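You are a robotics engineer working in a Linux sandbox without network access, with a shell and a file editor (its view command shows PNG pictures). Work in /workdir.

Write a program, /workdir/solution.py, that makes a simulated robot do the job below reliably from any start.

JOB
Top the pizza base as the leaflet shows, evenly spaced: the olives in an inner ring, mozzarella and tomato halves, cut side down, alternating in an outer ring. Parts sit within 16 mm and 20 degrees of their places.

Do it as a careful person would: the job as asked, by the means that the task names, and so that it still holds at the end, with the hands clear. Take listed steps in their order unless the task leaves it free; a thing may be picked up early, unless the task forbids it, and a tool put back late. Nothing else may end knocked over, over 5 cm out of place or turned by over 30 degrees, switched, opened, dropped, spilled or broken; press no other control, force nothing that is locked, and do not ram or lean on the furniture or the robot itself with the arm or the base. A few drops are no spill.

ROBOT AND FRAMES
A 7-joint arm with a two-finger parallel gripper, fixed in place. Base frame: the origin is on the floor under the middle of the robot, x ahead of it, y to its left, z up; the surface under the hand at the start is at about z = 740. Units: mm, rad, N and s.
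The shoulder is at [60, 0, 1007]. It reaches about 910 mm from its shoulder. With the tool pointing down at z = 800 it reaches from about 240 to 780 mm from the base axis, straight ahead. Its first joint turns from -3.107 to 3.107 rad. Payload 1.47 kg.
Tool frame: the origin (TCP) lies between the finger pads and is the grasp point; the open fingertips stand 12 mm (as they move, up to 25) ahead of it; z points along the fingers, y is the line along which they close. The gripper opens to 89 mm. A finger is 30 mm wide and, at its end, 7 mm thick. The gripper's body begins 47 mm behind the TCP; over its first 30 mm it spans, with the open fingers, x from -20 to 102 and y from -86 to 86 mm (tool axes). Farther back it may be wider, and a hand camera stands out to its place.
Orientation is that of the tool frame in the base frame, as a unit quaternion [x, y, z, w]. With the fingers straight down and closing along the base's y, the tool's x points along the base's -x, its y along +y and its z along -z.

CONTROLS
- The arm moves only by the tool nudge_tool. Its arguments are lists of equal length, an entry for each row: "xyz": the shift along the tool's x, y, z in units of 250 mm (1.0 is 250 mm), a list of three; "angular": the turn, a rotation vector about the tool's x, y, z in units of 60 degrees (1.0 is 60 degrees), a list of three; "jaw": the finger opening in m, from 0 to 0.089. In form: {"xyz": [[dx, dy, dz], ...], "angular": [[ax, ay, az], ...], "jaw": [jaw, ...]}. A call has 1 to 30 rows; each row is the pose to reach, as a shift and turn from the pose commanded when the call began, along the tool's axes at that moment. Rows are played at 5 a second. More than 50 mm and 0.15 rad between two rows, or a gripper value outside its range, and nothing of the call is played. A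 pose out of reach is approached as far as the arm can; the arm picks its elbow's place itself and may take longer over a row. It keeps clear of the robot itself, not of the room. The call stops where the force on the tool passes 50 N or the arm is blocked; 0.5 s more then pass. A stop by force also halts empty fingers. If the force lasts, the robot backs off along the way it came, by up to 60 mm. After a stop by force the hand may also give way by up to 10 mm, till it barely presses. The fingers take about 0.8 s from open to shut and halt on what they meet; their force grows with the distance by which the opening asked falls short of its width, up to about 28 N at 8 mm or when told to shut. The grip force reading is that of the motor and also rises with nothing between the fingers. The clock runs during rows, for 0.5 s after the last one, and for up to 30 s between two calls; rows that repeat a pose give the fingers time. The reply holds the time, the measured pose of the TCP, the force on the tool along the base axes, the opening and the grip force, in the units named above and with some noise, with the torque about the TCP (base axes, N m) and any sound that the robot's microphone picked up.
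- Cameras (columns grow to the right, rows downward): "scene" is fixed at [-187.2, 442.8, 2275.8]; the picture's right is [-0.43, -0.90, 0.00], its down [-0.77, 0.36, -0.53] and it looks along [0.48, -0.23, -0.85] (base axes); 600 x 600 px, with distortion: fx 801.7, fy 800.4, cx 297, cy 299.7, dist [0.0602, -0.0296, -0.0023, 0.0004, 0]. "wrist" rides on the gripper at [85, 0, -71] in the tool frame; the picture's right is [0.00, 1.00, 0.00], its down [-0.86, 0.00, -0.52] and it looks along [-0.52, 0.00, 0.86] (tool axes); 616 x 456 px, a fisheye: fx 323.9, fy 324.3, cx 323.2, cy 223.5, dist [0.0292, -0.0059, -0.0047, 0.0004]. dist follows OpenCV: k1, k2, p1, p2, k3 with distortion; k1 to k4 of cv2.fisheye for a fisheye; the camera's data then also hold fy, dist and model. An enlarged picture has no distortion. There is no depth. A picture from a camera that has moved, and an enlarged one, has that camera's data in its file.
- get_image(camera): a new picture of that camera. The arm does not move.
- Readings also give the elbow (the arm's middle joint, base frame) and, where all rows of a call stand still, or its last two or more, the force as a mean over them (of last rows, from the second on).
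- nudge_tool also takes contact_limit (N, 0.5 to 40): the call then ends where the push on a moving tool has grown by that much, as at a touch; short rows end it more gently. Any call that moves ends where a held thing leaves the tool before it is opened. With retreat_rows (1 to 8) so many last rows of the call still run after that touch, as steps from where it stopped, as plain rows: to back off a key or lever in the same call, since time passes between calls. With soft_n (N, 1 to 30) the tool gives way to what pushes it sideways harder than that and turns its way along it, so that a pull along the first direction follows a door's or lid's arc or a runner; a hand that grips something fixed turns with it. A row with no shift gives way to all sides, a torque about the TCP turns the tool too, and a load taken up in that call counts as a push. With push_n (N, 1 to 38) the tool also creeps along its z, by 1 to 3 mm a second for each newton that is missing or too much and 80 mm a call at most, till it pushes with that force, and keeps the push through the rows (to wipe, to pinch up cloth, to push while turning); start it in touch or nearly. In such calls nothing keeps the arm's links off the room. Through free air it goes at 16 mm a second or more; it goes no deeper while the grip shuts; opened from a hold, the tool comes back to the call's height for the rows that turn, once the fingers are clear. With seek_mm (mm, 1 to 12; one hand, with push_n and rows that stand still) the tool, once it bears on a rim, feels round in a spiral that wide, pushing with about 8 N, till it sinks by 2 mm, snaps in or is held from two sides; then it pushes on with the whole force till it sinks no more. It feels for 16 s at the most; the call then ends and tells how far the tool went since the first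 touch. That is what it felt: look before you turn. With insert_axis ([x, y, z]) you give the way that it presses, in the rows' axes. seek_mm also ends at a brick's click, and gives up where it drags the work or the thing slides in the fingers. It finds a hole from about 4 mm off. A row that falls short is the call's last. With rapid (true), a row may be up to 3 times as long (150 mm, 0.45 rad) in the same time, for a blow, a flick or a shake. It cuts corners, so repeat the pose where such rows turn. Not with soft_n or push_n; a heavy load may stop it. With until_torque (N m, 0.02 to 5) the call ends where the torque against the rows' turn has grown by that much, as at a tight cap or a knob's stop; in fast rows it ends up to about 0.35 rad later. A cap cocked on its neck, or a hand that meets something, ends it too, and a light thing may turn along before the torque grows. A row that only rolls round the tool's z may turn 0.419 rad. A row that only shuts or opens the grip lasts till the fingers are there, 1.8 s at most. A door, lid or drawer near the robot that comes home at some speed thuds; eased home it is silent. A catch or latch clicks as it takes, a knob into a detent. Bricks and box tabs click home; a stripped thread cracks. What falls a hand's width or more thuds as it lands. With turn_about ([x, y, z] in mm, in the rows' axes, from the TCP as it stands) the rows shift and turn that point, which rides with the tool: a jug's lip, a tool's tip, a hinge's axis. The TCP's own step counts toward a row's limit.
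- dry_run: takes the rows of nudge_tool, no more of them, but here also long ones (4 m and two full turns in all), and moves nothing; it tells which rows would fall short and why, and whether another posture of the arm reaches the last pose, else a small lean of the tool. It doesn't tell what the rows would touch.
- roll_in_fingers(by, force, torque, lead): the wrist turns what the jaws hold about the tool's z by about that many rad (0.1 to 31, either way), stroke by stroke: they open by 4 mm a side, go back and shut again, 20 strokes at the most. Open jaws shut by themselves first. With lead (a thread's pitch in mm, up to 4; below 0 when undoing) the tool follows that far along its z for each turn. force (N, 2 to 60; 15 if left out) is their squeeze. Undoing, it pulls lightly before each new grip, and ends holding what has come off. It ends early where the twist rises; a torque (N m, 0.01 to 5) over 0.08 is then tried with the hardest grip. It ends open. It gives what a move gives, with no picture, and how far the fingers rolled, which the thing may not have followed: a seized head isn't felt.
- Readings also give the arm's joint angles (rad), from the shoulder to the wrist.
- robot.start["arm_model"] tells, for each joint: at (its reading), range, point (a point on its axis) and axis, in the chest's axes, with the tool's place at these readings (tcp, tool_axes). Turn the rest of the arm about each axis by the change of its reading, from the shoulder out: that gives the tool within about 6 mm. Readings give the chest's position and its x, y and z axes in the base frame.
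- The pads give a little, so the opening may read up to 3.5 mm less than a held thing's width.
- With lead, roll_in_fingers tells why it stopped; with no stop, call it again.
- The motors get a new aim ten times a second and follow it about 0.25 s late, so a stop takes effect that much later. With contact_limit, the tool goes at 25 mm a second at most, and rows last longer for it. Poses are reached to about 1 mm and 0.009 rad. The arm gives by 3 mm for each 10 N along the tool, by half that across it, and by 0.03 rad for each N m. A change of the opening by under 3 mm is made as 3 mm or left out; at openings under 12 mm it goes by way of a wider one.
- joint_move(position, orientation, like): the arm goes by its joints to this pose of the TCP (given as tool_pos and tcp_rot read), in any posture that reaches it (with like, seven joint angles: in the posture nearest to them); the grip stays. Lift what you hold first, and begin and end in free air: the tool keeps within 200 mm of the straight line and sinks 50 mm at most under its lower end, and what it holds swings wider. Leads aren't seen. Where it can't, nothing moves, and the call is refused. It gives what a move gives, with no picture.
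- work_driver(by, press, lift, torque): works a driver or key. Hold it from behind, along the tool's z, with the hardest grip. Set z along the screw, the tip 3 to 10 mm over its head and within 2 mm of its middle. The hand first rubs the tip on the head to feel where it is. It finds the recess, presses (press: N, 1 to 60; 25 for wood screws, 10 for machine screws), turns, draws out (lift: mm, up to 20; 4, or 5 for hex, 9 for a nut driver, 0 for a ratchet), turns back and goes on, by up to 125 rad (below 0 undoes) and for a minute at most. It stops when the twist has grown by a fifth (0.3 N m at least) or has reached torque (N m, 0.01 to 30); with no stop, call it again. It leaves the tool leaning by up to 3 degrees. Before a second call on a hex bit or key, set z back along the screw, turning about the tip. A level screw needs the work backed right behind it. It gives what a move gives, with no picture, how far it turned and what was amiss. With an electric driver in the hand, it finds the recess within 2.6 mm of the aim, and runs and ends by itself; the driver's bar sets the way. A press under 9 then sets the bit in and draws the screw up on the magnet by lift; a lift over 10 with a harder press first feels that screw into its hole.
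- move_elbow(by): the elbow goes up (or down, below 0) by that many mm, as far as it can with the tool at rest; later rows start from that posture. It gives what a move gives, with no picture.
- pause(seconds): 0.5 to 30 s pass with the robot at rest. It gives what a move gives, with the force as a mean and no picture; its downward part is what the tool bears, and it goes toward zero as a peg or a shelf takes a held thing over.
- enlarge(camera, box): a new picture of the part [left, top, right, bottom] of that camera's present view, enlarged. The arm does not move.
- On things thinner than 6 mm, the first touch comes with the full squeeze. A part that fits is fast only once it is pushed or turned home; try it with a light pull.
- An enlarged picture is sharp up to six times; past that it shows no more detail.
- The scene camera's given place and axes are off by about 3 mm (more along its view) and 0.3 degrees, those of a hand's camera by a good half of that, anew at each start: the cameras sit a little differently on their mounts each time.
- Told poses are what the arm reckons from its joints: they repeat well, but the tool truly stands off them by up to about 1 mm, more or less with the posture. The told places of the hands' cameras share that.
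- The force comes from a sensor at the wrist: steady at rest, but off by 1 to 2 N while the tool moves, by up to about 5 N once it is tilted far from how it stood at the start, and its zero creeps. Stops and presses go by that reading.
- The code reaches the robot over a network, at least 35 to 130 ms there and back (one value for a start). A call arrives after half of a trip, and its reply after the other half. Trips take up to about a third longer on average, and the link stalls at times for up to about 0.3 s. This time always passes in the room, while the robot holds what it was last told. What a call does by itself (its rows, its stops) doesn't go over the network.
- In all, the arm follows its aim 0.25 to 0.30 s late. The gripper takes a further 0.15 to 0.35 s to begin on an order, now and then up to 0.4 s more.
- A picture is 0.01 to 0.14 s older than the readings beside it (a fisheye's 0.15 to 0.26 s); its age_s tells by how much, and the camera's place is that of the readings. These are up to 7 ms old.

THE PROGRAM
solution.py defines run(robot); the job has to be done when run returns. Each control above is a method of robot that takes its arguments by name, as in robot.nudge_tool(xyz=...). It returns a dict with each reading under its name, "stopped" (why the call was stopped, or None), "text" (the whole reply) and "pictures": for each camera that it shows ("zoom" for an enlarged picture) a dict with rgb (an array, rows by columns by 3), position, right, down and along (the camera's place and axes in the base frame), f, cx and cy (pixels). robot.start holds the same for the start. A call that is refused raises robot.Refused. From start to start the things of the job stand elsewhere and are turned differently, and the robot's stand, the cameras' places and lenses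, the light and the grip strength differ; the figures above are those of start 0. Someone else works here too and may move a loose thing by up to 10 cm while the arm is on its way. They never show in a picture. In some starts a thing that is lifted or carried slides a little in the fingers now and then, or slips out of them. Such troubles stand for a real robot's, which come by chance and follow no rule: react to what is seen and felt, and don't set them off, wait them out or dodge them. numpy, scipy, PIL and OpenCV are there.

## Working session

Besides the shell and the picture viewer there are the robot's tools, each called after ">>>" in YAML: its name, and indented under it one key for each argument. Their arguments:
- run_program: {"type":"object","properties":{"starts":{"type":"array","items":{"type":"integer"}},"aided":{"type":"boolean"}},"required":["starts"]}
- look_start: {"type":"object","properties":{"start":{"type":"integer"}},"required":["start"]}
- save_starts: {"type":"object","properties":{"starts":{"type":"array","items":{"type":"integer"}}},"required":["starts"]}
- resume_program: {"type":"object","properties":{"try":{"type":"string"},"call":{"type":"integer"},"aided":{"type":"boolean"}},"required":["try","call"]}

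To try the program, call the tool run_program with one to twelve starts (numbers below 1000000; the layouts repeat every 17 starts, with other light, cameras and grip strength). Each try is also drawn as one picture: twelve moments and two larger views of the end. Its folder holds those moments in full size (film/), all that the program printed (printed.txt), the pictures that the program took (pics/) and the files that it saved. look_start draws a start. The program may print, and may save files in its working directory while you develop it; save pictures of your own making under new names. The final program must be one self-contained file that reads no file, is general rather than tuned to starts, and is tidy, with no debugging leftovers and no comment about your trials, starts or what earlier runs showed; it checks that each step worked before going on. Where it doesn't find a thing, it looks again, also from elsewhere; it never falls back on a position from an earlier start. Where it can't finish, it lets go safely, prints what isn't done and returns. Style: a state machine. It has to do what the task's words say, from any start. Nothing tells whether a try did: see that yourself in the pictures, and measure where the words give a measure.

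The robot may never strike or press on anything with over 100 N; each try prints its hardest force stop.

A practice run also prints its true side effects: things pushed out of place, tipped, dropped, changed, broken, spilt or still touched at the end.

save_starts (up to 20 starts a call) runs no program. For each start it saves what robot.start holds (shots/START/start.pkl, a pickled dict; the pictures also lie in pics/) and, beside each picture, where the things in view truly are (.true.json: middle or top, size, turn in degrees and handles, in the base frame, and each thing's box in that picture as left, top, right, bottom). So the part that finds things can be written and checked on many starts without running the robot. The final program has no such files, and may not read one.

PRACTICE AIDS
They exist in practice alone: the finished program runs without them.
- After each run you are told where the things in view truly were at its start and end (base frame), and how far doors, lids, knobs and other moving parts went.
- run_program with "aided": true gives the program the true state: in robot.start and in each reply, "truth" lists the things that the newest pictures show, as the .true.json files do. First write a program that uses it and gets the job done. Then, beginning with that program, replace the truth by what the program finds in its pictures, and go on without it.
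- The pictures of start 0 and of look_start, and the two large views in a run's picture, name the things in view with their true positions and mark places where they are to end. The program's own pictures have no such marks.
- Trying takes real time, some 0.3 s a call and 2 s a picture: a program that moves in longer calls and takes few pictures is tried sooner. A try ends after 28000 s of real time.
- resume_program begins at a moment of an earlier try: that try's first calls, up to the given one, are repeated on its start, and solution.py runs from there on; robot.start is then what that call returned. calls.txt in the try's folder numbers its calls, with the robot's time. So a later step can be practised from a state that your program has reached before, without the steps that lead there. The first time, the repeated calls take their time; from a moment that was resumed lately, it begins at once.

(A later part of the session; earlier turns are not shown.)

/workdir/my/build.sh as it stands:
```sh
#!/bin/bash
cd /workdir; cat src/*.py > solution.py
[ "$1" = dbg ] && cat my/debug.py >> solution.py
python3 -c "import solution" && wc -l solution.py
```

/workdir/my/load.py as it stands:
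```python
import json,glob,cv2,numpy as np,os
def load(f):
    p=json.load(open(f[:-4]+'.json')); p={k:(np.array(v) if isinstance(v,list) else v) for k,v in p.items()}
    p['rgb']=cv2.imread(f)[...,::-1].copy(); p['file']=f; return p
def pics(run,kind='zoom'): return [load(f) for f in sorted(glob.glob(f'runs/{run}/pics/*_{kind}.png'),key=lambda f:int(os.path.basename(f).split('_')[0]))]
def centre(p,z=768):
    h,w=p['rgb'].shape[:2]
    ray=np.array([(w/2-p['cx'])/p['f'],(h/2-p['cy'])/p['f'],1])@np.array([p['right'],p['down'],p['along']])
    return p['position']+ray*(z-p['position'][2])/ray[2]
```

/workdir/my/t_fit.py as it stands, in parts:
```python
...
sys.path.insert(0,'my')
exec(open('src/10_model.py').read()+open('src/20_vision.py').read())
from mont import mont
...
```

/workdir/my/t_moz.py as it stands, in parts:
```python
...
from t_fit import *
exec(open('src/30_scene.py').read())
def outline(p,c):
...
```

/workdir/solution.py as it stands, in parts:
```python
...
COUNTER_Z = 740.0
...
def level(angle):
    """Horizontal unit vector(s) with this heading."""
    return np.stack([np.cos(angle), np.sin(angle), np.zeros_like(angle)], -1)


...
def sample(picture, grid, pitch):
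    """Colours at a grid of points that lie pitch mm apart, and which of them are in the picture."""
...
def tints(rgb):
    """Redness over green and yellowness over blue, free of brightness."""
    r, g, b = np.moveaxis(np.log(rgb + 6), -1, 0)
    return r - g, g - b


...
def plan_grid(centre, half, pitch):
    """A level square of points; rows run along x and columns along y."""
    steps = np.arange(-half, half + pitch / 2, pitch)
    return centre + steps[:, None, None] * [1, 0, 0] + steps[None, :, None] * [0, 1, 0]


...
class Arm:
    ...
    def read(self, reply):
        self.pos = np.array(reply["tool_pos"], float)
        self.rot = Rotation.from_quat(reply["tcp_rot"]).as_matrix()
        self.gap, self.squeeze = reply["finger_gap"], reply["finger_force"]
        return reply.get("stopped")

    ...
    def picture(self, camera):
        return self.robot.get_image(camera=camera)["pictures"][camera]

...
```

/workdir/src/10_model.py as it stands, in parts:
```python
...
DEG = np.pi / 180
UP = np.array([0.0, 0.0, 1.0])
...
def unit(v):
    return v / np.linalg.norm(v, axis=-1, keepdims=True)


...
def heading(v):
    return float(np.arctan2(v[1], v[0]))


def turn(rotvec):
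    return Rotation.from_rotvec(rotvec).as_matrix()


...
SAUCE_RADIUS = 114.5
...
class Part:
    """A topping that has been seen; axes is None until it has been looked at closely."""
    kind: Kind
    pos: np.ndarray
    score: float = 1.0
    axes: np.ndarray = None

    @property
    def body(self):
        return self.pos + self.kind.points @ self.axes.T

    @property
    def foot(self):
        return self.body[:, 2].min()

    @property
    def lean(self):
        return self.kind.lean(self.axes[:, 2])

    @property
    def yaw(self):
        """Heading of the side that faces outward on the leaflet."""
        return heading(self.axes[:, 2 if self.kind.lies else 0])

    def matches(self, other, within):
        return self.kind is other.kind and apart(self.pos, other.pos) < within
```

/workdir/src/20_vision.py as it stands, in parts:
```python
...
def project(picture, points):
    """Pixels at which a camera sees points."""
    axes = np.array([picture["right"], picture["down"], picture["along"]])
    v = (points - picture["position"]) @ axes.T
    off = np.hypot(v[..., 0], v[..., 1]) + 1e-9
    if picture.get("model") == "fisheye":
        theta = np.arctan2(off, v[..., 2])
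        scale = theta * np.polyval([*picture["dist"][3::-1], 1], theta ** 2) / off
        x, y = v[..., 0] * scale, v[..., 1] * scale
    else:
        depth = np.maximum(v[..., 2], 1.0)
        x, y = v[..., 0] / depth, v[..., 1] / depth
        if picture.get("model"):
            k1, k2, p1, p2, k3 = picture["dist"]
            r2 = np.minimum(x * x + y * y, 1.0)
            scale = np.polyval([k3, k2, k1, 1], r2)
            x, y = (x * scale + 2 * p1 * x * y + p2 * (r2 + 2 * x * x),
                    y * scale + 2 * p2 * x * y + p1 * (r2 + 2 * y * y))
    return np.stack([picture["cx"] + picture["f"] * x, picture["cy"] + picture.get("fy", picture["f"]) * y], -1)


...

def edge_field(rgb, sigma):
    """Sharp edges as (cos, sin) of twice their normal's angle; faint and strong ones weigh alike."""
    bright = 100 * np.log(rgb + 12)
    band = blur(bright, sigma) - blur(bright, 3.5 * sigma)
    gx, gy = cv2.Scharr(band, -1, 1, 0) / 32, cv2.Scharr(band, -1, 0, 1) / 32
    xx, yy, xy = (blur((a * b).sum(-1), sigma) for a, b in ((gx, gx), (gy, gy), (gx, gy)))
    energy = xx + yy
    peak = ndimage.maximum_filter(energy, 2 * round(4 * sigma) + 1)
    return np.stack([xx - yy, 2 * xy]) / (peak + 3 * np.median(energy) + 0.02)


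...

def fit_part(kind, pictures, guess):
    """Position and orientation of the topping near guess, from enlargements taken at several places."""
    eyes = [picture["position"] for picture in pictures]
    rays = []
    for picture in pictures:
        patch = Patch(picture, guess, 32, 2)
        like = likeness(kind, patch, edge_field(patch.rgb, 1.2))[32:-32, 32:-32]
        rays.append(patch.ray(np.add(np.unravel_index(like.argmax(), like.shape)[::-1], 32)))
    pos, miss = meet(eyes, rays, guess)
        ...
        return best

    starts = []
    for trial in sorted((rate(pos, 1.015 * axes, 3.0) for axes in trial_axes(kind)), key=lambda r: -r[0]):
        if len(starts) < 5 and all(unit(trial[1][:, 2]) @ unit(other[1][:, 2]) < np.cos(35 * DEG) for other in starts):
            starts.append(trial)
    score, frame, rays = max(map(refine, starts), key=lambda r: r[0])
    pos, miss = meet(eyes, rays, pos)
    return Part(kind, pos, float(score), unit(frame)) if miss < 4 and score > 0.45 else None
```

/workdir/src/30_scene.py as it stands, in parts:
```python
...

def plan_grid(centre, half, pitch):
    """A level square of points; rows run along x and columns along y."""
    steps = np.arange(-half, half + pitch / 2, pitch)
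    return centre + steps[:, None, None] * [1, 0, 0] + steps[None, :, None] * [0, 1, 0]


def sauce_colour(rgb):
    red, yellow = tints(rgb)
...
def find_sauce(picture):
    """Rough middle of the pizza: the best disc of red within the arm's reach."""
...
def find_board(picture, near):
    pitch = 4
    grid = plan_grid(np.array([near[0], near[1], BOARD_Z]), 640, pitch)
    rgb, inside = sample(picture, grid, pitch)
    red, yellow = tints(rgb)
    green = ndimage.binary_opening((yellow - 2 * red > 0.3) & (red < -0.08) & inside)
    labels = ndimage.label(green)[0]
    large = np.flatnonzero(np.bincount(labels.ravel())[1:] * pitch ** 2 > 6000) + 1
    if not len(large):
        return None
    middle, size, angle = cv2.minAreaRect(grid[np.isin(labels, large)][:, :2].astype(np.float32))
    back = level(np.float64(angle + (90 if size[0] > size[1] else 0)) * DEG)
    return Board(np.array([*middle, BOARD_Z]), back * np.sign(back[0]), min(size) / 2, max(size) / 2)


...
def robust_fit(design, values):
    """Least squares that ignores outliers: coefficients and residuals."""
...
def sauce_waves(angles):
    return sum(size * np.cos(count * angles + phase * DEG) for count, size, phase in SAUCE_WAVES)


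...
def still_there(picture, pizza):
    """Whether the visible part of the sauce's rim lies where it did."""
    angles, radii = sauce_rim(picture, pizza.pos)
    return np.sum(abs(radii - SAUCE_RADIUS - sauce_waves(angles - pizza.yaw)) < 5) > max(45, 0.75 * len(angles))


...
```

View /workdir/my/board.png

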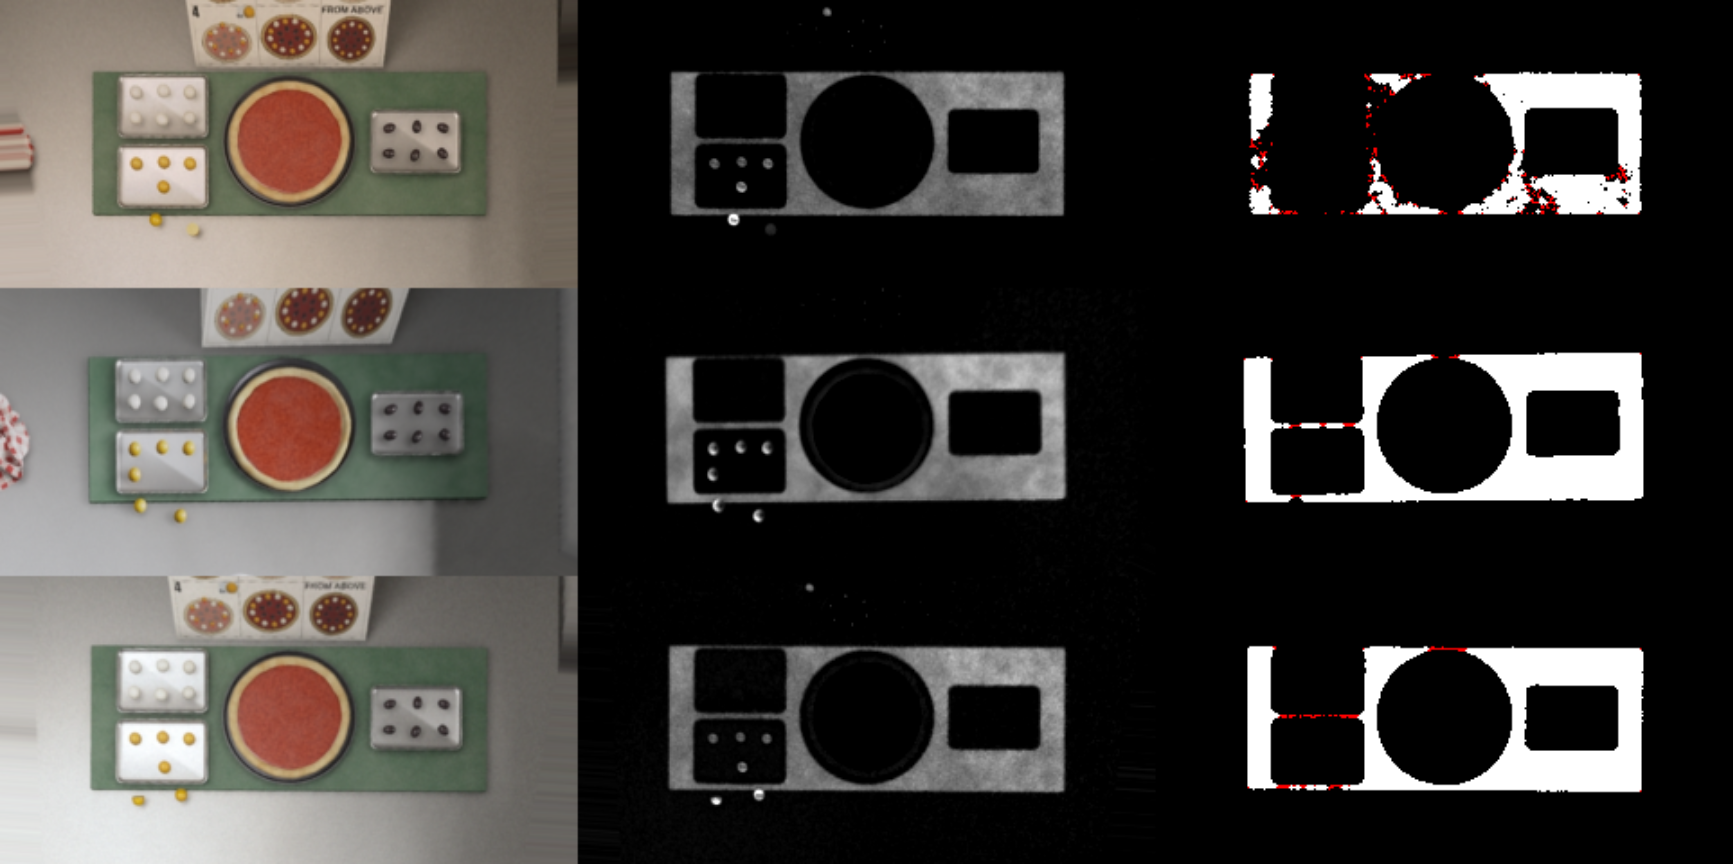

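>>> save_starts:
  starts: [100,101,102,103,104,105,106,107,108,109,110,111,112,113,114,115,116,117,118,119]

```text
shots/100: start.pkl, pics/000_scene.true.json, pics/000_wrist.true.json
shots/101: start.pkl, pics/000_scene.true.json, pics/000_wrist.true.json
shots/102: start.pkl, pics/000_scene.true.json, pics/000_wrist.true.json
shots/103: start.pkl, pics/000_scene.true.json, pics/000_wrist.true.json
shots/104: start.pkl, pics/000_scene.true.json, pics/000_wrist.true.json
shots/105: start.pkl, pics/000_scene.true.json, pics/000_wrist.true.json
shots/106: start.pkl, pics/000_scene.true.json, pics/000_wrist.true.json
shots/107: start.pkl, pics/000_scene.true.json, pics/000_wrist.true.json
shots/108: start.pkl, pics/000_scene.true.json, pics/000_wrist.true.json
shots/109: start.pkl, pics/000_scene.true.json, pics/000_wrist.true.json
shots/110: start.pkl, pics/000_scene.true.json, pics/000_wrist.true.json
shots/111: start.pkl, pics/000_scene.true.json, pics/000_wrist.true.json
shots/112: start.pkl, pics/000_scene.true.json, pics/000_wrist.true.json
shots/113: start.pkl, pics/000_scene.true.json, pics/000_wrist.true.json
shots/114: start.pkl, pics/000_scene.true.json, pics/000_wrist.true.json
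shots/115: start.pkl, pics/000_scene.true.json, pics/000_wrist.true.json
shots/116: start.pkl, pics/000_scene.true.json, pics/000_wrist.true.json
shots/117: start.pkl, pics/000_scene.true.json, pics/000_wrist.true.json
shots/118: start.pkl, pics/000_scene.true.json, pics/000_wrist.true.json
shots/119: start.pkl, pics/000_scene.true.json, pics/000_wrist.true.json
```

>>> save_starts:
  starts: [120,121,122,123,124,125,126,127,128,129,130,131,132,133,134,135,136,137,138,139]

```text
shots/120: start.pkl, pics/000_scene.true.json, pics/000_wrist.true.json
shots/121: start.pkl, pics/000_scene.true.json, pics/000_wrist.true.json
shots/122: start.pkl, pics/000_scene.true.json, pics/000_wrist.true.json
shots/123: start.pkl, pics/000_scene.true.json, pics/000_wrist.true.json
shots/124: start.pkl, pics/000_scene.true.json, pics/000_wrist.true.json
shots/125: start.pkl, pics/000_scene.true.json, pics/000_wrist.true.json
shots/126: start.pkl, pics/000_scene.true.json, pics/000_wrist.true.json
shots/127: start.pkl, pics/000_scene.true.json, pics/000_wrist.true.json
shots/128: start.pkl, pics/000_scene.true.json, pics/000_wrist.true.json
shots/129: start.pkl, pics/000_scene.true.json, pics/000_wrist.true.json
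shots/130: start.pkl, pics/000_scene.true.json, pics/000_wrist.true.json
shots/131: start.pkl, pics/000_scene.true.json, pics/000_wrist.true.json
shots/132: start.pkl, pics/000_scene.true.json, pics/000_wrist.true.json
shots/133: start.pkl, pics/000_scene.true.json, pics/000_wrist.true.json
shots/134: start.pkl, pics/000_scene.true.json, pics/000_wrist.true.json
shots/135: start.pkl, pics/000_scene.true.json, pics/000_wrist.true.json
shots/136: start.pkl, pics/000_scene.true.json, pics/000_wrist.true.json
shots/137: start.pkl, pics/000_scene.true.json, pics/000_wrist.true.json
shots/138: start.pkl, pics/000_scene.true.json, pics/000_wrist.true.json
shots/139: start.pkl, pics/000_scene.true.json, pics/000_wrist.true.json
```

```bash
cd /workdir && cat > my/t_cast.py <<'E'
import sys; sys.path[:0]=['.','my']
from solution import *
from load import *
import glob,json
ids=list(range(17))+list(range(100,140))
c=lambda t:np.array(t.get('centre',t.get('middle',t.get('top'))),float)
tiles={'scene':[],'wrist':[]}
for i in ids:
    T=json.load(open(f'shots/{i}/pics/000_scene.true.json')); T=T if isinstance(T,list) else T.get('things',T)
    pz=c([t for t in T if 'pizza' in t['name']][0])
    for cam in tiles:
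        p=load(f'shots/{i}/pics/000_{cam}.png')
        steps=np.arange(-480,480,4.); xs=np.arange(200,-260,-4.)
        grid=pz+xs[:,None,None]*[1,0,0]-steps[None,:,None]*[0,1,0]
        rgb,ins=sample(p,grid,4); rgb=(rgb*ins[...,None]).astype(np.uint8).copy()
        cv2.putText(rgb,str(i),(2,110),0,0.45,(0,0,255),1); tiles[cam].append(rgb)
for cam,t in tiles.items():
    while len(t)%8: t.append(t[0]*0)
    cv2.imwrite(f'my/cast_{cam}.png',np.vstack([np.hstack(t[k:k+8]) for k in range(0,len(t),8)])[...,::-1])
E
python3 my/t_cast.py
```

```text
(no output)
```

View /workdir/my/cast_scene.png

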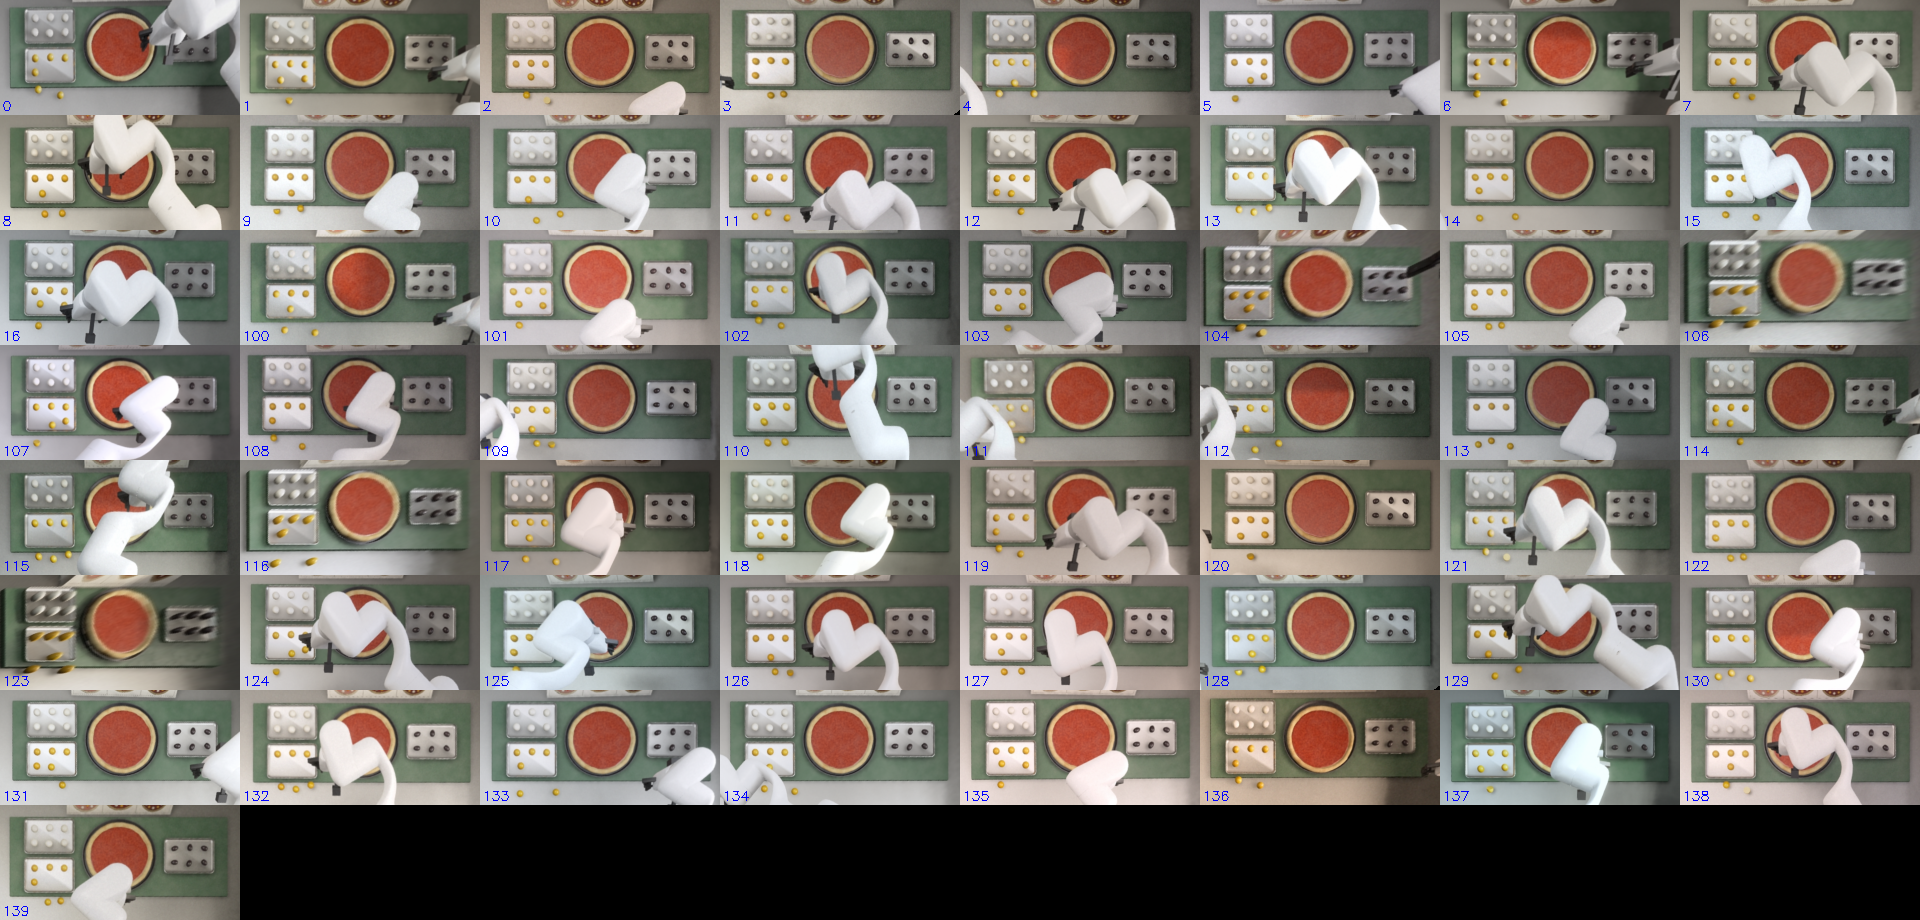

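View /workdir/my/cast_wrist.png

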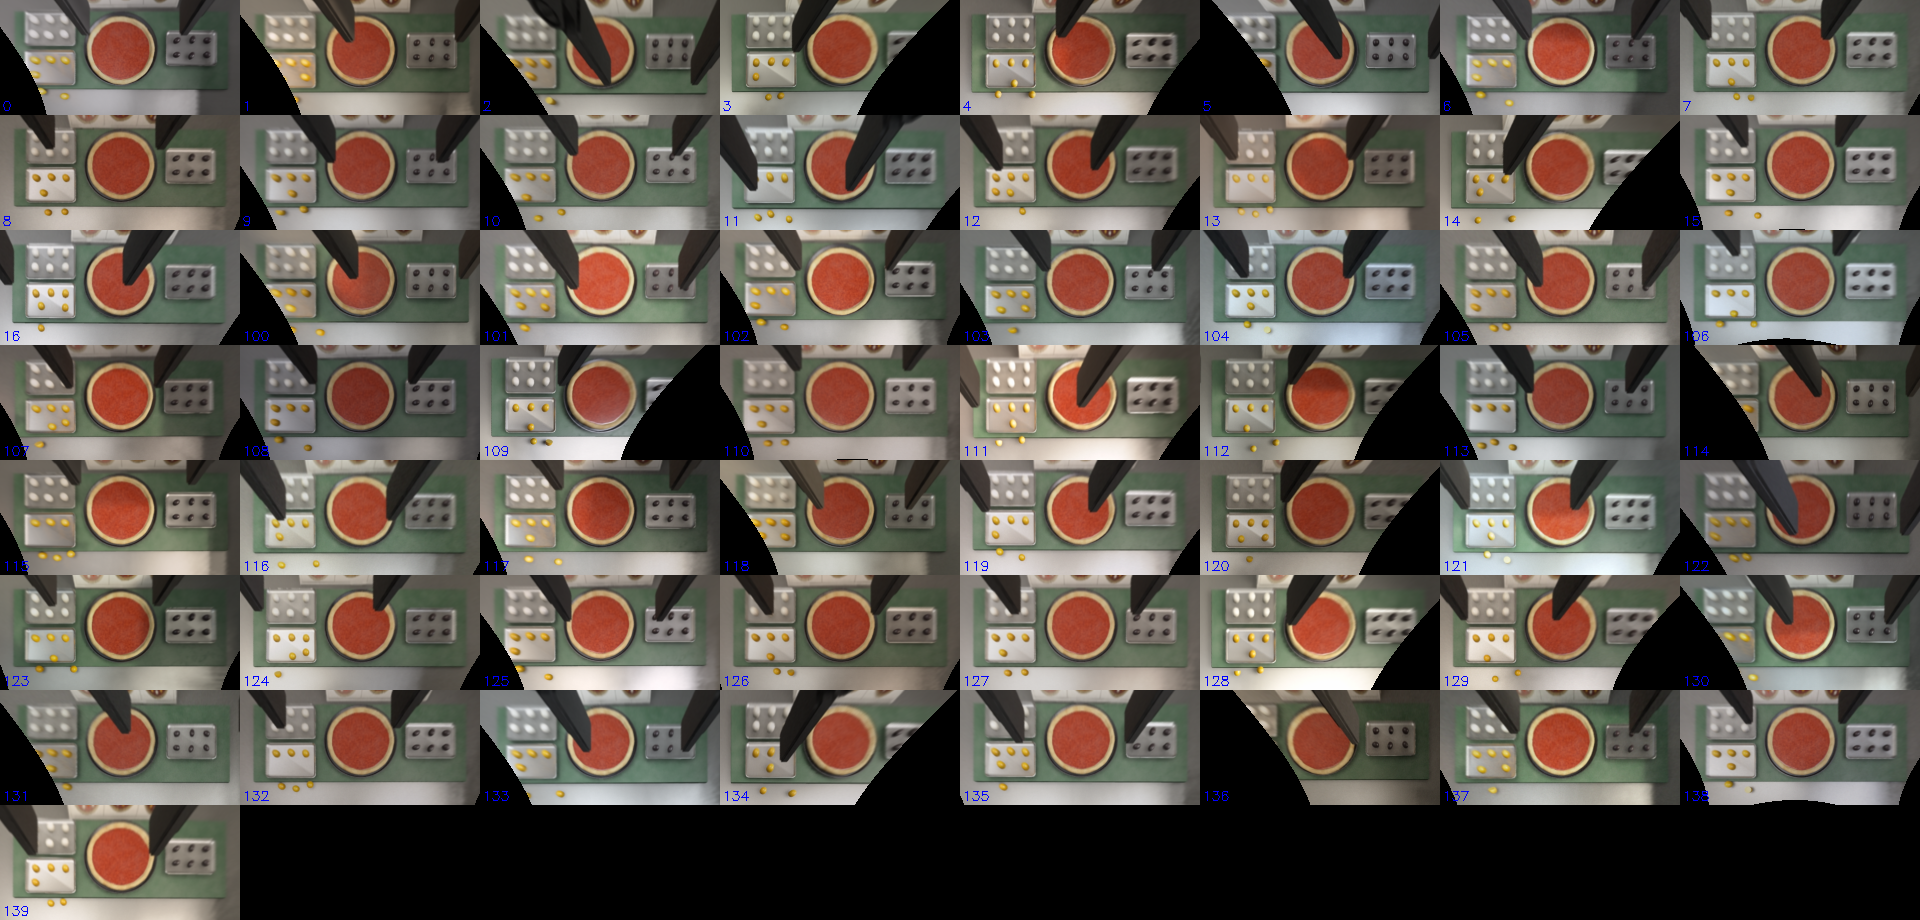

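```bash
cd /workdir && cat > my/t_cast2.py <<'E'
import sys; sys.path[:0]=['.','my']
from solution import *
from load import *
import glob,json
ids=list(range(17))+list(range(100,140))
c=lambda t:np.array(t.get('centre',t.get('middle',t.get('top'))),float)
def at(p,pts):
    if not len(pts): return np.full(3,np.nan)
    rgb,ins=sample(p,np.array(pts)[None],2)
    if ins.sum()==0: return np.full(3,np.nan)
    r,y=tints(rgb[ins]); return np.array([np.median(r),np.median(y),np.median(rgb[ins].mean(-1))])
def cast(p):
    rgb,ins=sample(p,plan_grid(np.array([520.,0,COUNTER_Z]),450,8),8)
    px=rgb[ins&(rgb.mean(-1)>70)&(rgb.max(-1)<250)]
    t=np.stack(tints(px),-1); m=np.median(t,0)
    for rad in (0.15,0.1,0.07): m=np.median(t[np.linalg.norm(t-m,axis=1)<rad],0)
    return m
for cam in ('scene','wrist'):
    R={k:[] for k in ('cast','board','sauce','olive','mozz','tomato','tray')}
    for i in ids:
        T=json.load(open(f'shots/{i}/pics/000_{cam}.true.json')); T=T if isinstance(T,list) else T.get('things',T)
        T0=json.load(open(f'shots/{i}/pics/000_scene.true.json')); T0=T0 if isinstance(T0,list) else T0.get('things',T0)
        pz=c([t for t in T0 if 'pizza' in t['name']][0]); p=load(f'shots/{i}/pics/000_{cam}.png')
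        R['cast'].append(np.append(cast(p),0))
        R['board'].append(at(p,[pz+(x,y,-10) for x,y in [(130,-250),(-130,-250),(130,-350),(-130,-350),(100,400),(0,400),(-100,400),(120,130),(-120,130),(120,-140),(-120,-140)]]))
        R['sauce'].append(at(p,[pz+r*level(a) for a in np.arange(12)*.52 for r in (40,90)]))
        for k in ('olive','mozz','tomato'): R[k].append(at(p,[c(t)+d for t in T if k in t['name'] for d in [(0,0,0),(3,0,0),(-3,0,0),(0,3,0),(0,-3,0)]]))
        R['tray'].append(at(p,[c(t)+(0,30,-10) for t in T if 'mozz' in t['name']]))
        if cam=='scene' and i in (104,106,116,123,136,2): print(i,p['position'].round(),np.round(p['along'],2),p['f'],p['rgb'].shape)
    C=np.array(R['cast'])
    print(cam,'cast',np.nanpercentile(C[:,:2],[0,10,50,90,100],axis=0).T.round(2).tolist())
    for k,v in list(R.items())[1:]:
        v=np.array(v)
        print(' %-7s raw'%k,np.nanpercentile(v,[2,10,50,90,98],axis=0).T.round(2).tolist())
        print('         wb ',np.nanpercentile((v-C)[:,:2],[2,10,50,90,98],axis=0).T.round(2).tolist())
E
python3 my/t_cast2.py
```

```text
2 [  44. -103. 2242.] [ 0.37  0.02 -0.93] 801.7 (600, 600, 3)
104 [-225. 1409. 1730.] [ 0.43 -0.77 -0.47] 801.7 (600, 600, 3)
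106 [-124. 1610. 1458.] [ 0.38 -0.87 -0.31] 801.7 (600, 600, 3)
116 [-164. 1471. 1664.] [ 0.42 -0.8  -0.43] 801.7 (600, 600, 3)
123 [ -53. 1641. 1394.] [ 0.34 -0.9  -0.28] 801.7 (600, 600, 3)
136 [ 116.  538. 2247.] [ 0.31 -0.3  -0.9 ] 801.7 (600, 600, 3)
scene cast [[-0.06, -0.02, 0.02, 0.07, 0.12], [-0.03, -0.01, 0.02, 0.06, 0.12]]
 board   raw [[-0.23, -0.2, -0.15, -0.1, -0.08], [0.12, 0.13, 0.18, 0.22, 0.25], [74.61, 83.93, 98.5, 113.02, 122.89]]
         wb  [[-0.2, -0.19, -0.17, -0.15, -0.14], [0.13, 0.14, 0.15, 0.17, 0.18]]
 sauce   raw [[-0.01, 0.02, 0.69, 0.81, 0.84], [-0.02, -0.0, 0.22, 0.3, 0.33], [81.55, 87.3, 103.34, 219.72, 232.88]]
         wb  [[-0.02, 0.0, 0.68, 0.8, 0.81], [-0.03, -0.02, 0.19, 0.27, 0.29]]
 olive   raw [[0.01, 0.03, 0.1, 0.17, 0.27], [-0.06, -0.04, 0.0, 0.06, 0.11], [30.75, 38.57, 63.43, 102.47, 143.76]]
         wb  [[0.0, 0.02, 0.1, 0.13, 0.18], [-0.06, -0.04, -0.01, 0.01, 0.02]]
 mozz    raw [[-0.04, -0.01, 0.02, 0.07, 0.1], [-0.02, 0.0, 0.03, 0.08, 0.1], [112.73, 154.78, 204.05, 223.99, 232.95]]
         wb  [[-0.02, -0.01, 0.01, 0.02, 0.02], [-0.03, -0.02, 0.02, 0.04, 0.06]]
 tomato  raw [[0.05, 0.1, 0.19, 0.28, 0.32], [0.36, 0.56, 0.97, 1.36, 1.57], [88.95, 105.11, 142.65, 178.38, 191.04]]
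         wb  [[0.07, 0.09, 0.19, 0.23, 0.27], [0.36, 0.54, 0.95, 1.35, 1.53]]
 tray    raw [[-0.05, -0.02, 0.02, 0.06, 0.08], [-0.02, -0.02, 0.02, 0.06, 0.11], [123.2, 136.26, 169.24, 204.49, 214.26]]
         wb  [[-0.02, -0.01, 0.0, 0.01, 0.02], [-0.03, -0.02, -0.0, 0.01, 0.04]]
wrist cast [[-0.05, -0.02, 0.02, 0.07, 0.08], [-0.02, 0.0, 0.04, 0.08, 0.11]]
 board   raw [[-0.23, -0.2, -0.15, -0.11, -0.09], [0.13, 0.15, 0.19, 0.24, 0.26], [72.94, 77.4, 92.67, 108.29, 118.42]]
         wb  [[-0.21, -0.2, -0.18, -0.16, -0.16], [0.13, 0.13, 0.15, 0.17, 0.18]]
 sauce   raw [[0.7, 0.73, 0.81, 0.87, 0.88], [0.19, 0.22, 0.3, 0.37, 0.39], [66.71, 80.51, 89.63, 102.27, 108.61]]
         wb  [[0.69, 0.73, 0.78, 0.83, 0.85], [0.18, 0.21, 0.25, 0.31, 0.33]]
 olive   raw [[0.04, 0.07, 0.11, 0.16, 0.18], [-0.06, -0.05, 0.0, 0.05, 0.08], [33.46, 39.99, 54.23, 68.85, 73.49]]
         wb  [[0.06, 0.07, 0.09, 0.12, 0.14], [-0.07, -0.06, -0.04, -0.02, -0.0]]
 mozz    raw [[-0.04, -0.01, 0.03, 0.05, 0.07], [-0.02, -0.0, 0.04, 0.08, 0.1], [115.67, 176.78, 200.51, 229.81, 235.88]]
         wb  [[-0.02, -0.01, -0.0, 0.01, 0.02], [-0.04, -0.03, -0.0, 0.02, 0.04]]
 tomato  raw [[0.02, 0.09, 0.17, 0.25, 0.29], [0.22, 0.5, 0.9, 1.17, 1.31], [107.94, 130.32, 152.2, 181.72, 215.33]]
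         wb  [[0.05, 0.06, 0.16, 0.21, 0.24], [0.2, 0.41, 0.87, 1.09, 1.3]]
 tray    raw [[-0.03, -0.01, 0.03, 0.07, 0.1], [-0.02, 0.01, 0.05, 0.09, 0.11], [90.82, 105.94, 130.71, 148.4, 154.58]]
         wb  [[-0.0, 0.0, 0.01, 0.02, 0.03], [-0.01, -0.0, 0.01, 0.02, 0.03]]
```

```bash
cd /workdir && cp -r src my/src_v1 && python3 - <<'E'
import re
def sub(f,a,b,n=1):
    s=open(f).read(); assert s.count(a)>=1,(f,a); 
    if n==1: assert s.count(a)==1,(f,a,s.count(a))
    open(f,'w').write(s.replace(a,b))

# ---- model
f='src/10_model.py'
sub(f,'''    def matches(self, other, within):''','''    @property
    def tipped(self):
        return self.lean > DEG

    def matches(self, other, within):''')

# ---- vision
f='src/20_vision.py'
sub(f,'''    """Pixels at which a camera sees points."""''','''    """Pixels at which the hand camera sees points; an enlarged picture is free of its fisheye."""''')
sub(f,'''    off = np.hypot(v[..., 0], v[..., 1]) + 1e-9
    if picture.get("model") == "fisheye":
        theta = np.arctan2(off, v[..., 2])
        scale = theta * np.polyval([*picture["dist"][3::-1], 1], theta ** 2) / off
        x, y = v[..., 0] * scale, v[..., 1] * scale
    else:
        depth = np.maximum(v[..., 2], 1.0)
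        x, y = v[..., 0] / depth, v[..., 1] / depth
        if picture.get("model"):
            k1, k2, p1, p2, k3 = picture["dist"]
            r2 = np.minimum(x * x + y * y, 1.0)
            scale = np.polyval([k3, k2, k1, 1], r2)
            x, y = (x * scale + 2 * p1 * x * y + p2 * (r2 + 2 * x * x),
                    y * scale + 2 * p2 * x * y + p1 * (r2 + 2 * y * y))
    return np.stack([picture["cx"] + picture["f"] * x, picture["cy"] + picture.get("fy", picture["f"]) * y], -1)
''','''    if picture.get("model") == "fisheye":
        off = np.hypot(v[..., 0], v[..., 1]) + 1e-9
        theta = np.minimum(np.arctan2(off, v[..., 2]), np.pi / 2)
        scale = theta * np.polyval([*picture["dist"][3::-1], 1], theta ** 2) / off
    else:
        scale = 1 / np.maximum(v[..., 2], 1.0)
    focal = picture["f"], picture.get("fy", picture["f"])
    return v[..., :2] * scale[..., None] * focal + (picture["cx"], picture["cy"])


def plan_grid(centre, half, pitch):
    """A level square of points; rows run along x and columns along y."""
    steps = np.arange(-half, half + pitch / 2, pitch)
    return centre + steps[:, None, None] * [1, 0, 0] + steps[None, :, None] * [0, 1, 0]
''')
sub(f,'''def edge_field(rgb, sigma):''','''def white_balance(picture):
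    """Gains for red, green and blue that make the counter grey."""
    rgb, inside = sample(picture, plan_grid(np.array([650.0, 0.0, COUNTER_Z]), 400, 8), 8)
    colours = np.stack(tints(rgb[inside & (rgb.mean(-1) > 70) & (rgb.max(-1) < 250)]), -1)
    cast = np.zeros(2)
    for spread in (0.2, 0.12, 0.08, 0.06):
        greys = colours[np.linalg.norm(colours - cast, axis=1) < spread]
        if len(greys) > 100:
            cast = np.median(greys, 0)
    return np.exp([-cast[0], 0, cast[1]]).astype(np.float32)


def edge_field(rgb, sigma):''')
sub(f,'''def fit_part(kind, pictures, guess):''','''def settle(kind, axes):
    """Take out a slight lean: nothing rests that way on a flat surface, so it is an error of the fit."""
    axis = axes[:, 2]
    lean = kind.lean(axis)
    if not 0 < lean < 24 * DEG:
        return axes
    return turn(np.cross(axis, level(heading(axis)) if kind.lies else UP) * lean / np.sin(lean)) @ axes


def fit_part(kind, pictures, guess):''')
sub(f,'''Part(kind, pos, float(score), unit(frame)) if miss''','''Part(kind, pos, float(score), settle(kind, unit(frame))) if miss''')

# ---- scene
f='src/30_scene.py'
sub(f,'''def plan_grid(centre, half, pitch):
    """A level square of points; rows run along x and columns along y."""
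    steps = np.arange(-half, half + pitch / 2, pitch)
    return centre + steps[:, None, None] * [1, 0, 0] + steps[None, :, None] * [0, 1, 0]


''','')
sub(f,'''    green = ndimage.binary_opening((yellow - 2 * red > 0.3) & (red < -0.08) & inside)
    labels = ndimage.label(green)[0]
    large = np.flatnonzero(np.bincount(labels.ravel())[1:] * pitch ** 2 > 6000) + 1''','''    green = ndimage.binary_opening((yellow - 2 * red > 0.27) & (red < -0.07) & (rgb[..., 1] > 35) & inside)
    labels = ndimage.label(green)[0]
    large = np.flatnonzero(np.bincount(labels.ravel())[1:] * pitch ** 2 > 4000) + 1''')
sub(f,'''    return np.sum(abs(radii - SAUCE_RADIUS - sauce_waves(angles - pizza.yaw)) < 5) > max(45, 0.75 * len(angles))
''','''    if len(angles) < 70:
        return False
    design = np.column_stack([np.ones(len(angles)), level(angles)[:, :2]])
    fit, residuals = robust_fit(design, radii - SAUCE_RADIUS - sauce_waves(angles - pizza.yaw))
    # A rim that looks too large is nearer to the camera than was thought, rather than elsewhere.
    shift = fit[1:] - fit[0] / SAUCE_RADIUS * (pizza.pos - picture["position"])[:2]
    return np.mean(abs(residuals) < 1.5) > 0.65 and np.linalg.norm(shift) < 8
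''')
E
cat > my/t_spot.py <<'E'
import sys; sys.path[:0]=['.','my']
from solution import *
import solution as S
from load import *
import json
ids=list(range(17))+list(range(100,140))
c=lambda t:np.array(t.get('centre',t.get('middle',t.get('top'))),float)
for i in ids:
    T=json.load(open(f'shots/{i}/pics/000_scene.true.json')); T=T if isinstance(T,list) else T.get('things',T)
    pz=c([t for t in T if 'pizza' in t['name']][0]); p=load(f'shots/{i}/pics/000_wrist.png')
    g=white_balance(p); p['rgb']=p['rgb']*g
    m=find_sauce(p); b=None if m is None else find_board(p,m)
    tray=np.array([c(t)+(0,30,-10) for t in T if 'mozz' in t['name'] or 'olive' in t['name']]); rgb,ins=sample(p,tray[None],2)
    print(i,g.round(2),'tray',np.median(np.stack(tints(rgb[ins]),-1),0).round(2),None if m is None else (m-pz).round()[:2],b and ((b.pos-pz).round()[:2],round(heading(b.back)/DEG,1),round(b.half_depth),round(b.half_length)))
E
my/build.sh && python3 my/t_spot.py
```

```text
1210 solution.py
0 [0.97 1.   1.  ] tray [0. 0.] [-2. -2.] (array([ 6., -2.]), -0.0, 160, 440)
1 [0.94 1.   1.1 ] tray [0.01 0.01] [-1. -4.] (array([-1., -4.]), -0.0, 160, 440)
2 [0.98 1.   1.05] tray [0.02 0.02] [-9. -6.] (array([-7.,  0.]), -0.0, 158, 434)
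3 [0.98 1.   1.09] tray [0. 0.] [ 1. -4.] (array([ 3., 16.]), 0.0, 162, 420)
4 [0.96 1.   1.06] tray [0.02 0.02] [-1. -2.] (array([-1., -2.]), -0.0, 160, 440)
5 [1. 1. 1.] tray [0.   0.01] [-1. -2.] (array([ -3., -76.]), -0.0, 158, 362)
6 [0.99 1.   1.  ] tray [0. 0.] [-5. -4.] (array([-7., -2.]), -0.0, 158, 434)
7 [1.   1.   1.03] tray [0.01 0.01] [-1. -2.] (array([-1., -4.]), 0.0, 160, 438)
8 [0.93 1.   1.09] tray [ 0.01 -0.  ] [-1.  0.] (array([-3., -2.]), -0.0, 158, 434)
9 [0.98 1.   1.01] tray [0.01 0.01] [-1. -2.] (array([-3., -4.]), 0.0, 158, 438)
10 [0.98 1.   1.04] tray [0. 0.] [-1. -2.] (array([-1.,  0.]), -0.0, 160, 438)
11 [1.02 1.   1.  ] tray [0.01 0.01] [-3.  4.] (array([-7.,  2.]), 0.0, 160, 438)
12 [0.96 1.   1.06] tray [0.01 0.02] [ 3. -2.] (array([ 1., -4.]), 0.0, 162, 438)
13 [0.92 1.   1.08] tray [0.02 0.02] [-5.  0.] (array([-5.,  2.]), -0.0, 156, 434)
14 [0.96 1.   1.08] tray [0. 0.] [-11.   6.] (array([-11.,   4.]), -0.0, 156, 430)
15 [0.98 1.   1.03] tray [ 0.   -0.01] [ 3. -2.] (array([ 1., -2.]), -0.0, 158, 436)
16 [0.99 1.   1.01] tray [0.   0.01] [-3.  0.] (array([-7.,  0.]), -0.0, 160, 436)
100 [0.98 1.   1.04] tray [0.02 0.02] [-1. -2.] (array([-3., -2.]), -0.0, 158, 436)
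101 [0.98 1.   1.02] tray [0.02 0.02] [-3.  0.] (array([-3.,  0.]), -0.0, 160, 436)
102 [0.98 1.   1.04] tray [0.02 0.02] [-6. -2.] (array([4., 2.]), -0.0, 158, 436)
103 [1.01 1.   1.01] tray [0. 0.] [-9.  0.] (array([-9.,  2.]), -0.0, 156, 434)
104 [1.05 1.   0.98] tray [-0.01 -0.03] [-5.  2.] (array([-5., -0.]), -0.0, 160, 434)
105 [0.97 1.   1.04] tray [0.01 0.01] [-3. -4.] (array([-5.,  0.]), -0.0, 158, 436)
106 [1.04 1.   0.99] tray [-0. -0.] [-1. -2.] (array([-3., -2.]), -0.0, 158, 436)
107 [0.93 1.   1.07] tray [0.   0.01] [-9.  2.] (array([-7.,  4.]), -0.0, 158, 430)
108 [0.98 1.   0.98] tray [0.01 0.01] [-5.  0.] (array([-3.,  0.]), 0.0, 158, 436)
109 [0.97 1.   1.03] tray [ 0. -0.] [-1. -2.] (array([-1., 30.]), -0.0, 160, 408)
110 [0.94 1.   1.05] tray [0. 0.] [-5.  0.] (array([-3.,  2.]), 0.0, 158, 442)
111 [0.93 1.   1.08] tray [0.02 0.03] [-1. -2.] (array([-3., -6.]), -0.0, 162, 440)
112 [0.98 1.   1.09] tray [0.   0.01] [-1.  2.] (array([-3.,  4.]), 0.0, 158, 434)
113 [1.02 1.   1.  ] tray [0.   0.01] [-3.  0.] (array([-5.,  0.]), -0.0, 158, 432)
114 [0.97 1.   1.07] tray [0.02 0.02] [-13. -10.] (array([  -5., -106.]), -0.0, 156, 332)
115 [0.94 1.   1.09] tray [0.01 0.01] [-1.  0.] (array([-1.,  0.]), -0.0, 160, 440)
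116 [1.   1.   1.04] tray [0.01 0.02] [-3. -2.] (array([-5., -0.]), 0.0, 158, 438)
117 [0.96 1.   1.04] tray [0.01 0.02] [-1. -2.] (array([-3.,  0.]), -0.0, 158, 438)
118 [0.95 1.   1.11] tray [-0.  0.] [-3.  0.] (array([-5.,  2.]), -0.0, 158, 434)
119 [0.96 1.   1.03] tray [0.02 0.02] [-2.  2.] (array([6., 2.]), -0.0, 160, 436)
120 [0.95 1.   1.09] tray [0.01 0.01] [-5.  4.] (array([-5.,  2.]), -0.0, 156, 434)
121 [1.05 1.   1.01] tray [0.01 0.02] [-5.  2.] (array([-7.,  0.]), -0.0, 158, 434)
122 [0.98 1.   1.01] tray [0.01 0.01] [-3. -4.] (array([-1., -4.]), -0.0, 162, 440)
123 [0.98 1.   1.08] tray [0.01 0.01] [-1.  2.] (array([-3.,  0.]), -0.0, 158, 438)
124 [0.97 1.   1.06] tray [0.01 0.01] [-1. -2.] (array([-3., -2.]), 0.0, 158, 436)
125 [0.95 1.   1.06] tray [-0.   -0.02] [3. 0.] (array([1., 4.]), -0.0, 158, 436)
126 [0.93 1.   1.09] tray [0.01 0.01] [-1. -2.] (array([-1., -2.]), -0.0, 160, 440)
127 [0.95 1.   1.05] tray [0.02 0.01] [-1.  0.] (array([-1., -2.]), -0.0, 160, 438)
128 [0.96 1.   1.08] tray [0.01 0.01] [-5. -2.] (array([-5., -2.]), -0.0, 160, 440)
129 [0.94 1.   1.09] tray [ 0. -0.] [-5. -2.] (array([-1., -4.]), -0.0, 160, 438)
130 [1.03 1.   1.02] tray [0.01 0.01] [1. 0.] (array([  3., -66.]), -0.0, 162, 378)
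131 [0.98 1.   1.05] tray [0.01 0.  ] [-5. -6.] (array([-3., -6.]), -0.0, 158, 436)
132 [0.96 1.   1.03] tray [0.01 0.01] [-5.  0.] (array([-3.,  0.]), 0.0, 158, 436)
133 [1.02 1.   0.99] tray [0. 0.] [-11.  -6.] (array([-7., -2.]), 0.4, 159, 432)
134 [0.96 1.   1.05] tray [0.01 0.01] [-5.  2.] (array([-5.,  8.]), -0.0, 160, 430)
135 [0.98 1.   1.02] tray [0.01 0.01] [1. 0.] (array([ 0., -2.]), -0.3, 161, 439)
136 [0.93 1.   1.12] tray [0.02 0.01] [ -6. -10.] (array([   4., -114.]), -0.0, 158, 324)
137 [0.98 1.   1.06] tray [0.01 0.01] [-5.  0.] (array([-5., -4.]), 0.0, 160, 436)
138 [0.97 1.   1.02] tray [ 0.   -0.01] [-5. -2.] (array([-5., -4.]), -0.0, 156, 438)
139 [0.95 1.   1.07] tray [0.01 0.02] [-3.  0.] (array([-5., -0.]), -0.3, 160, 437)
```

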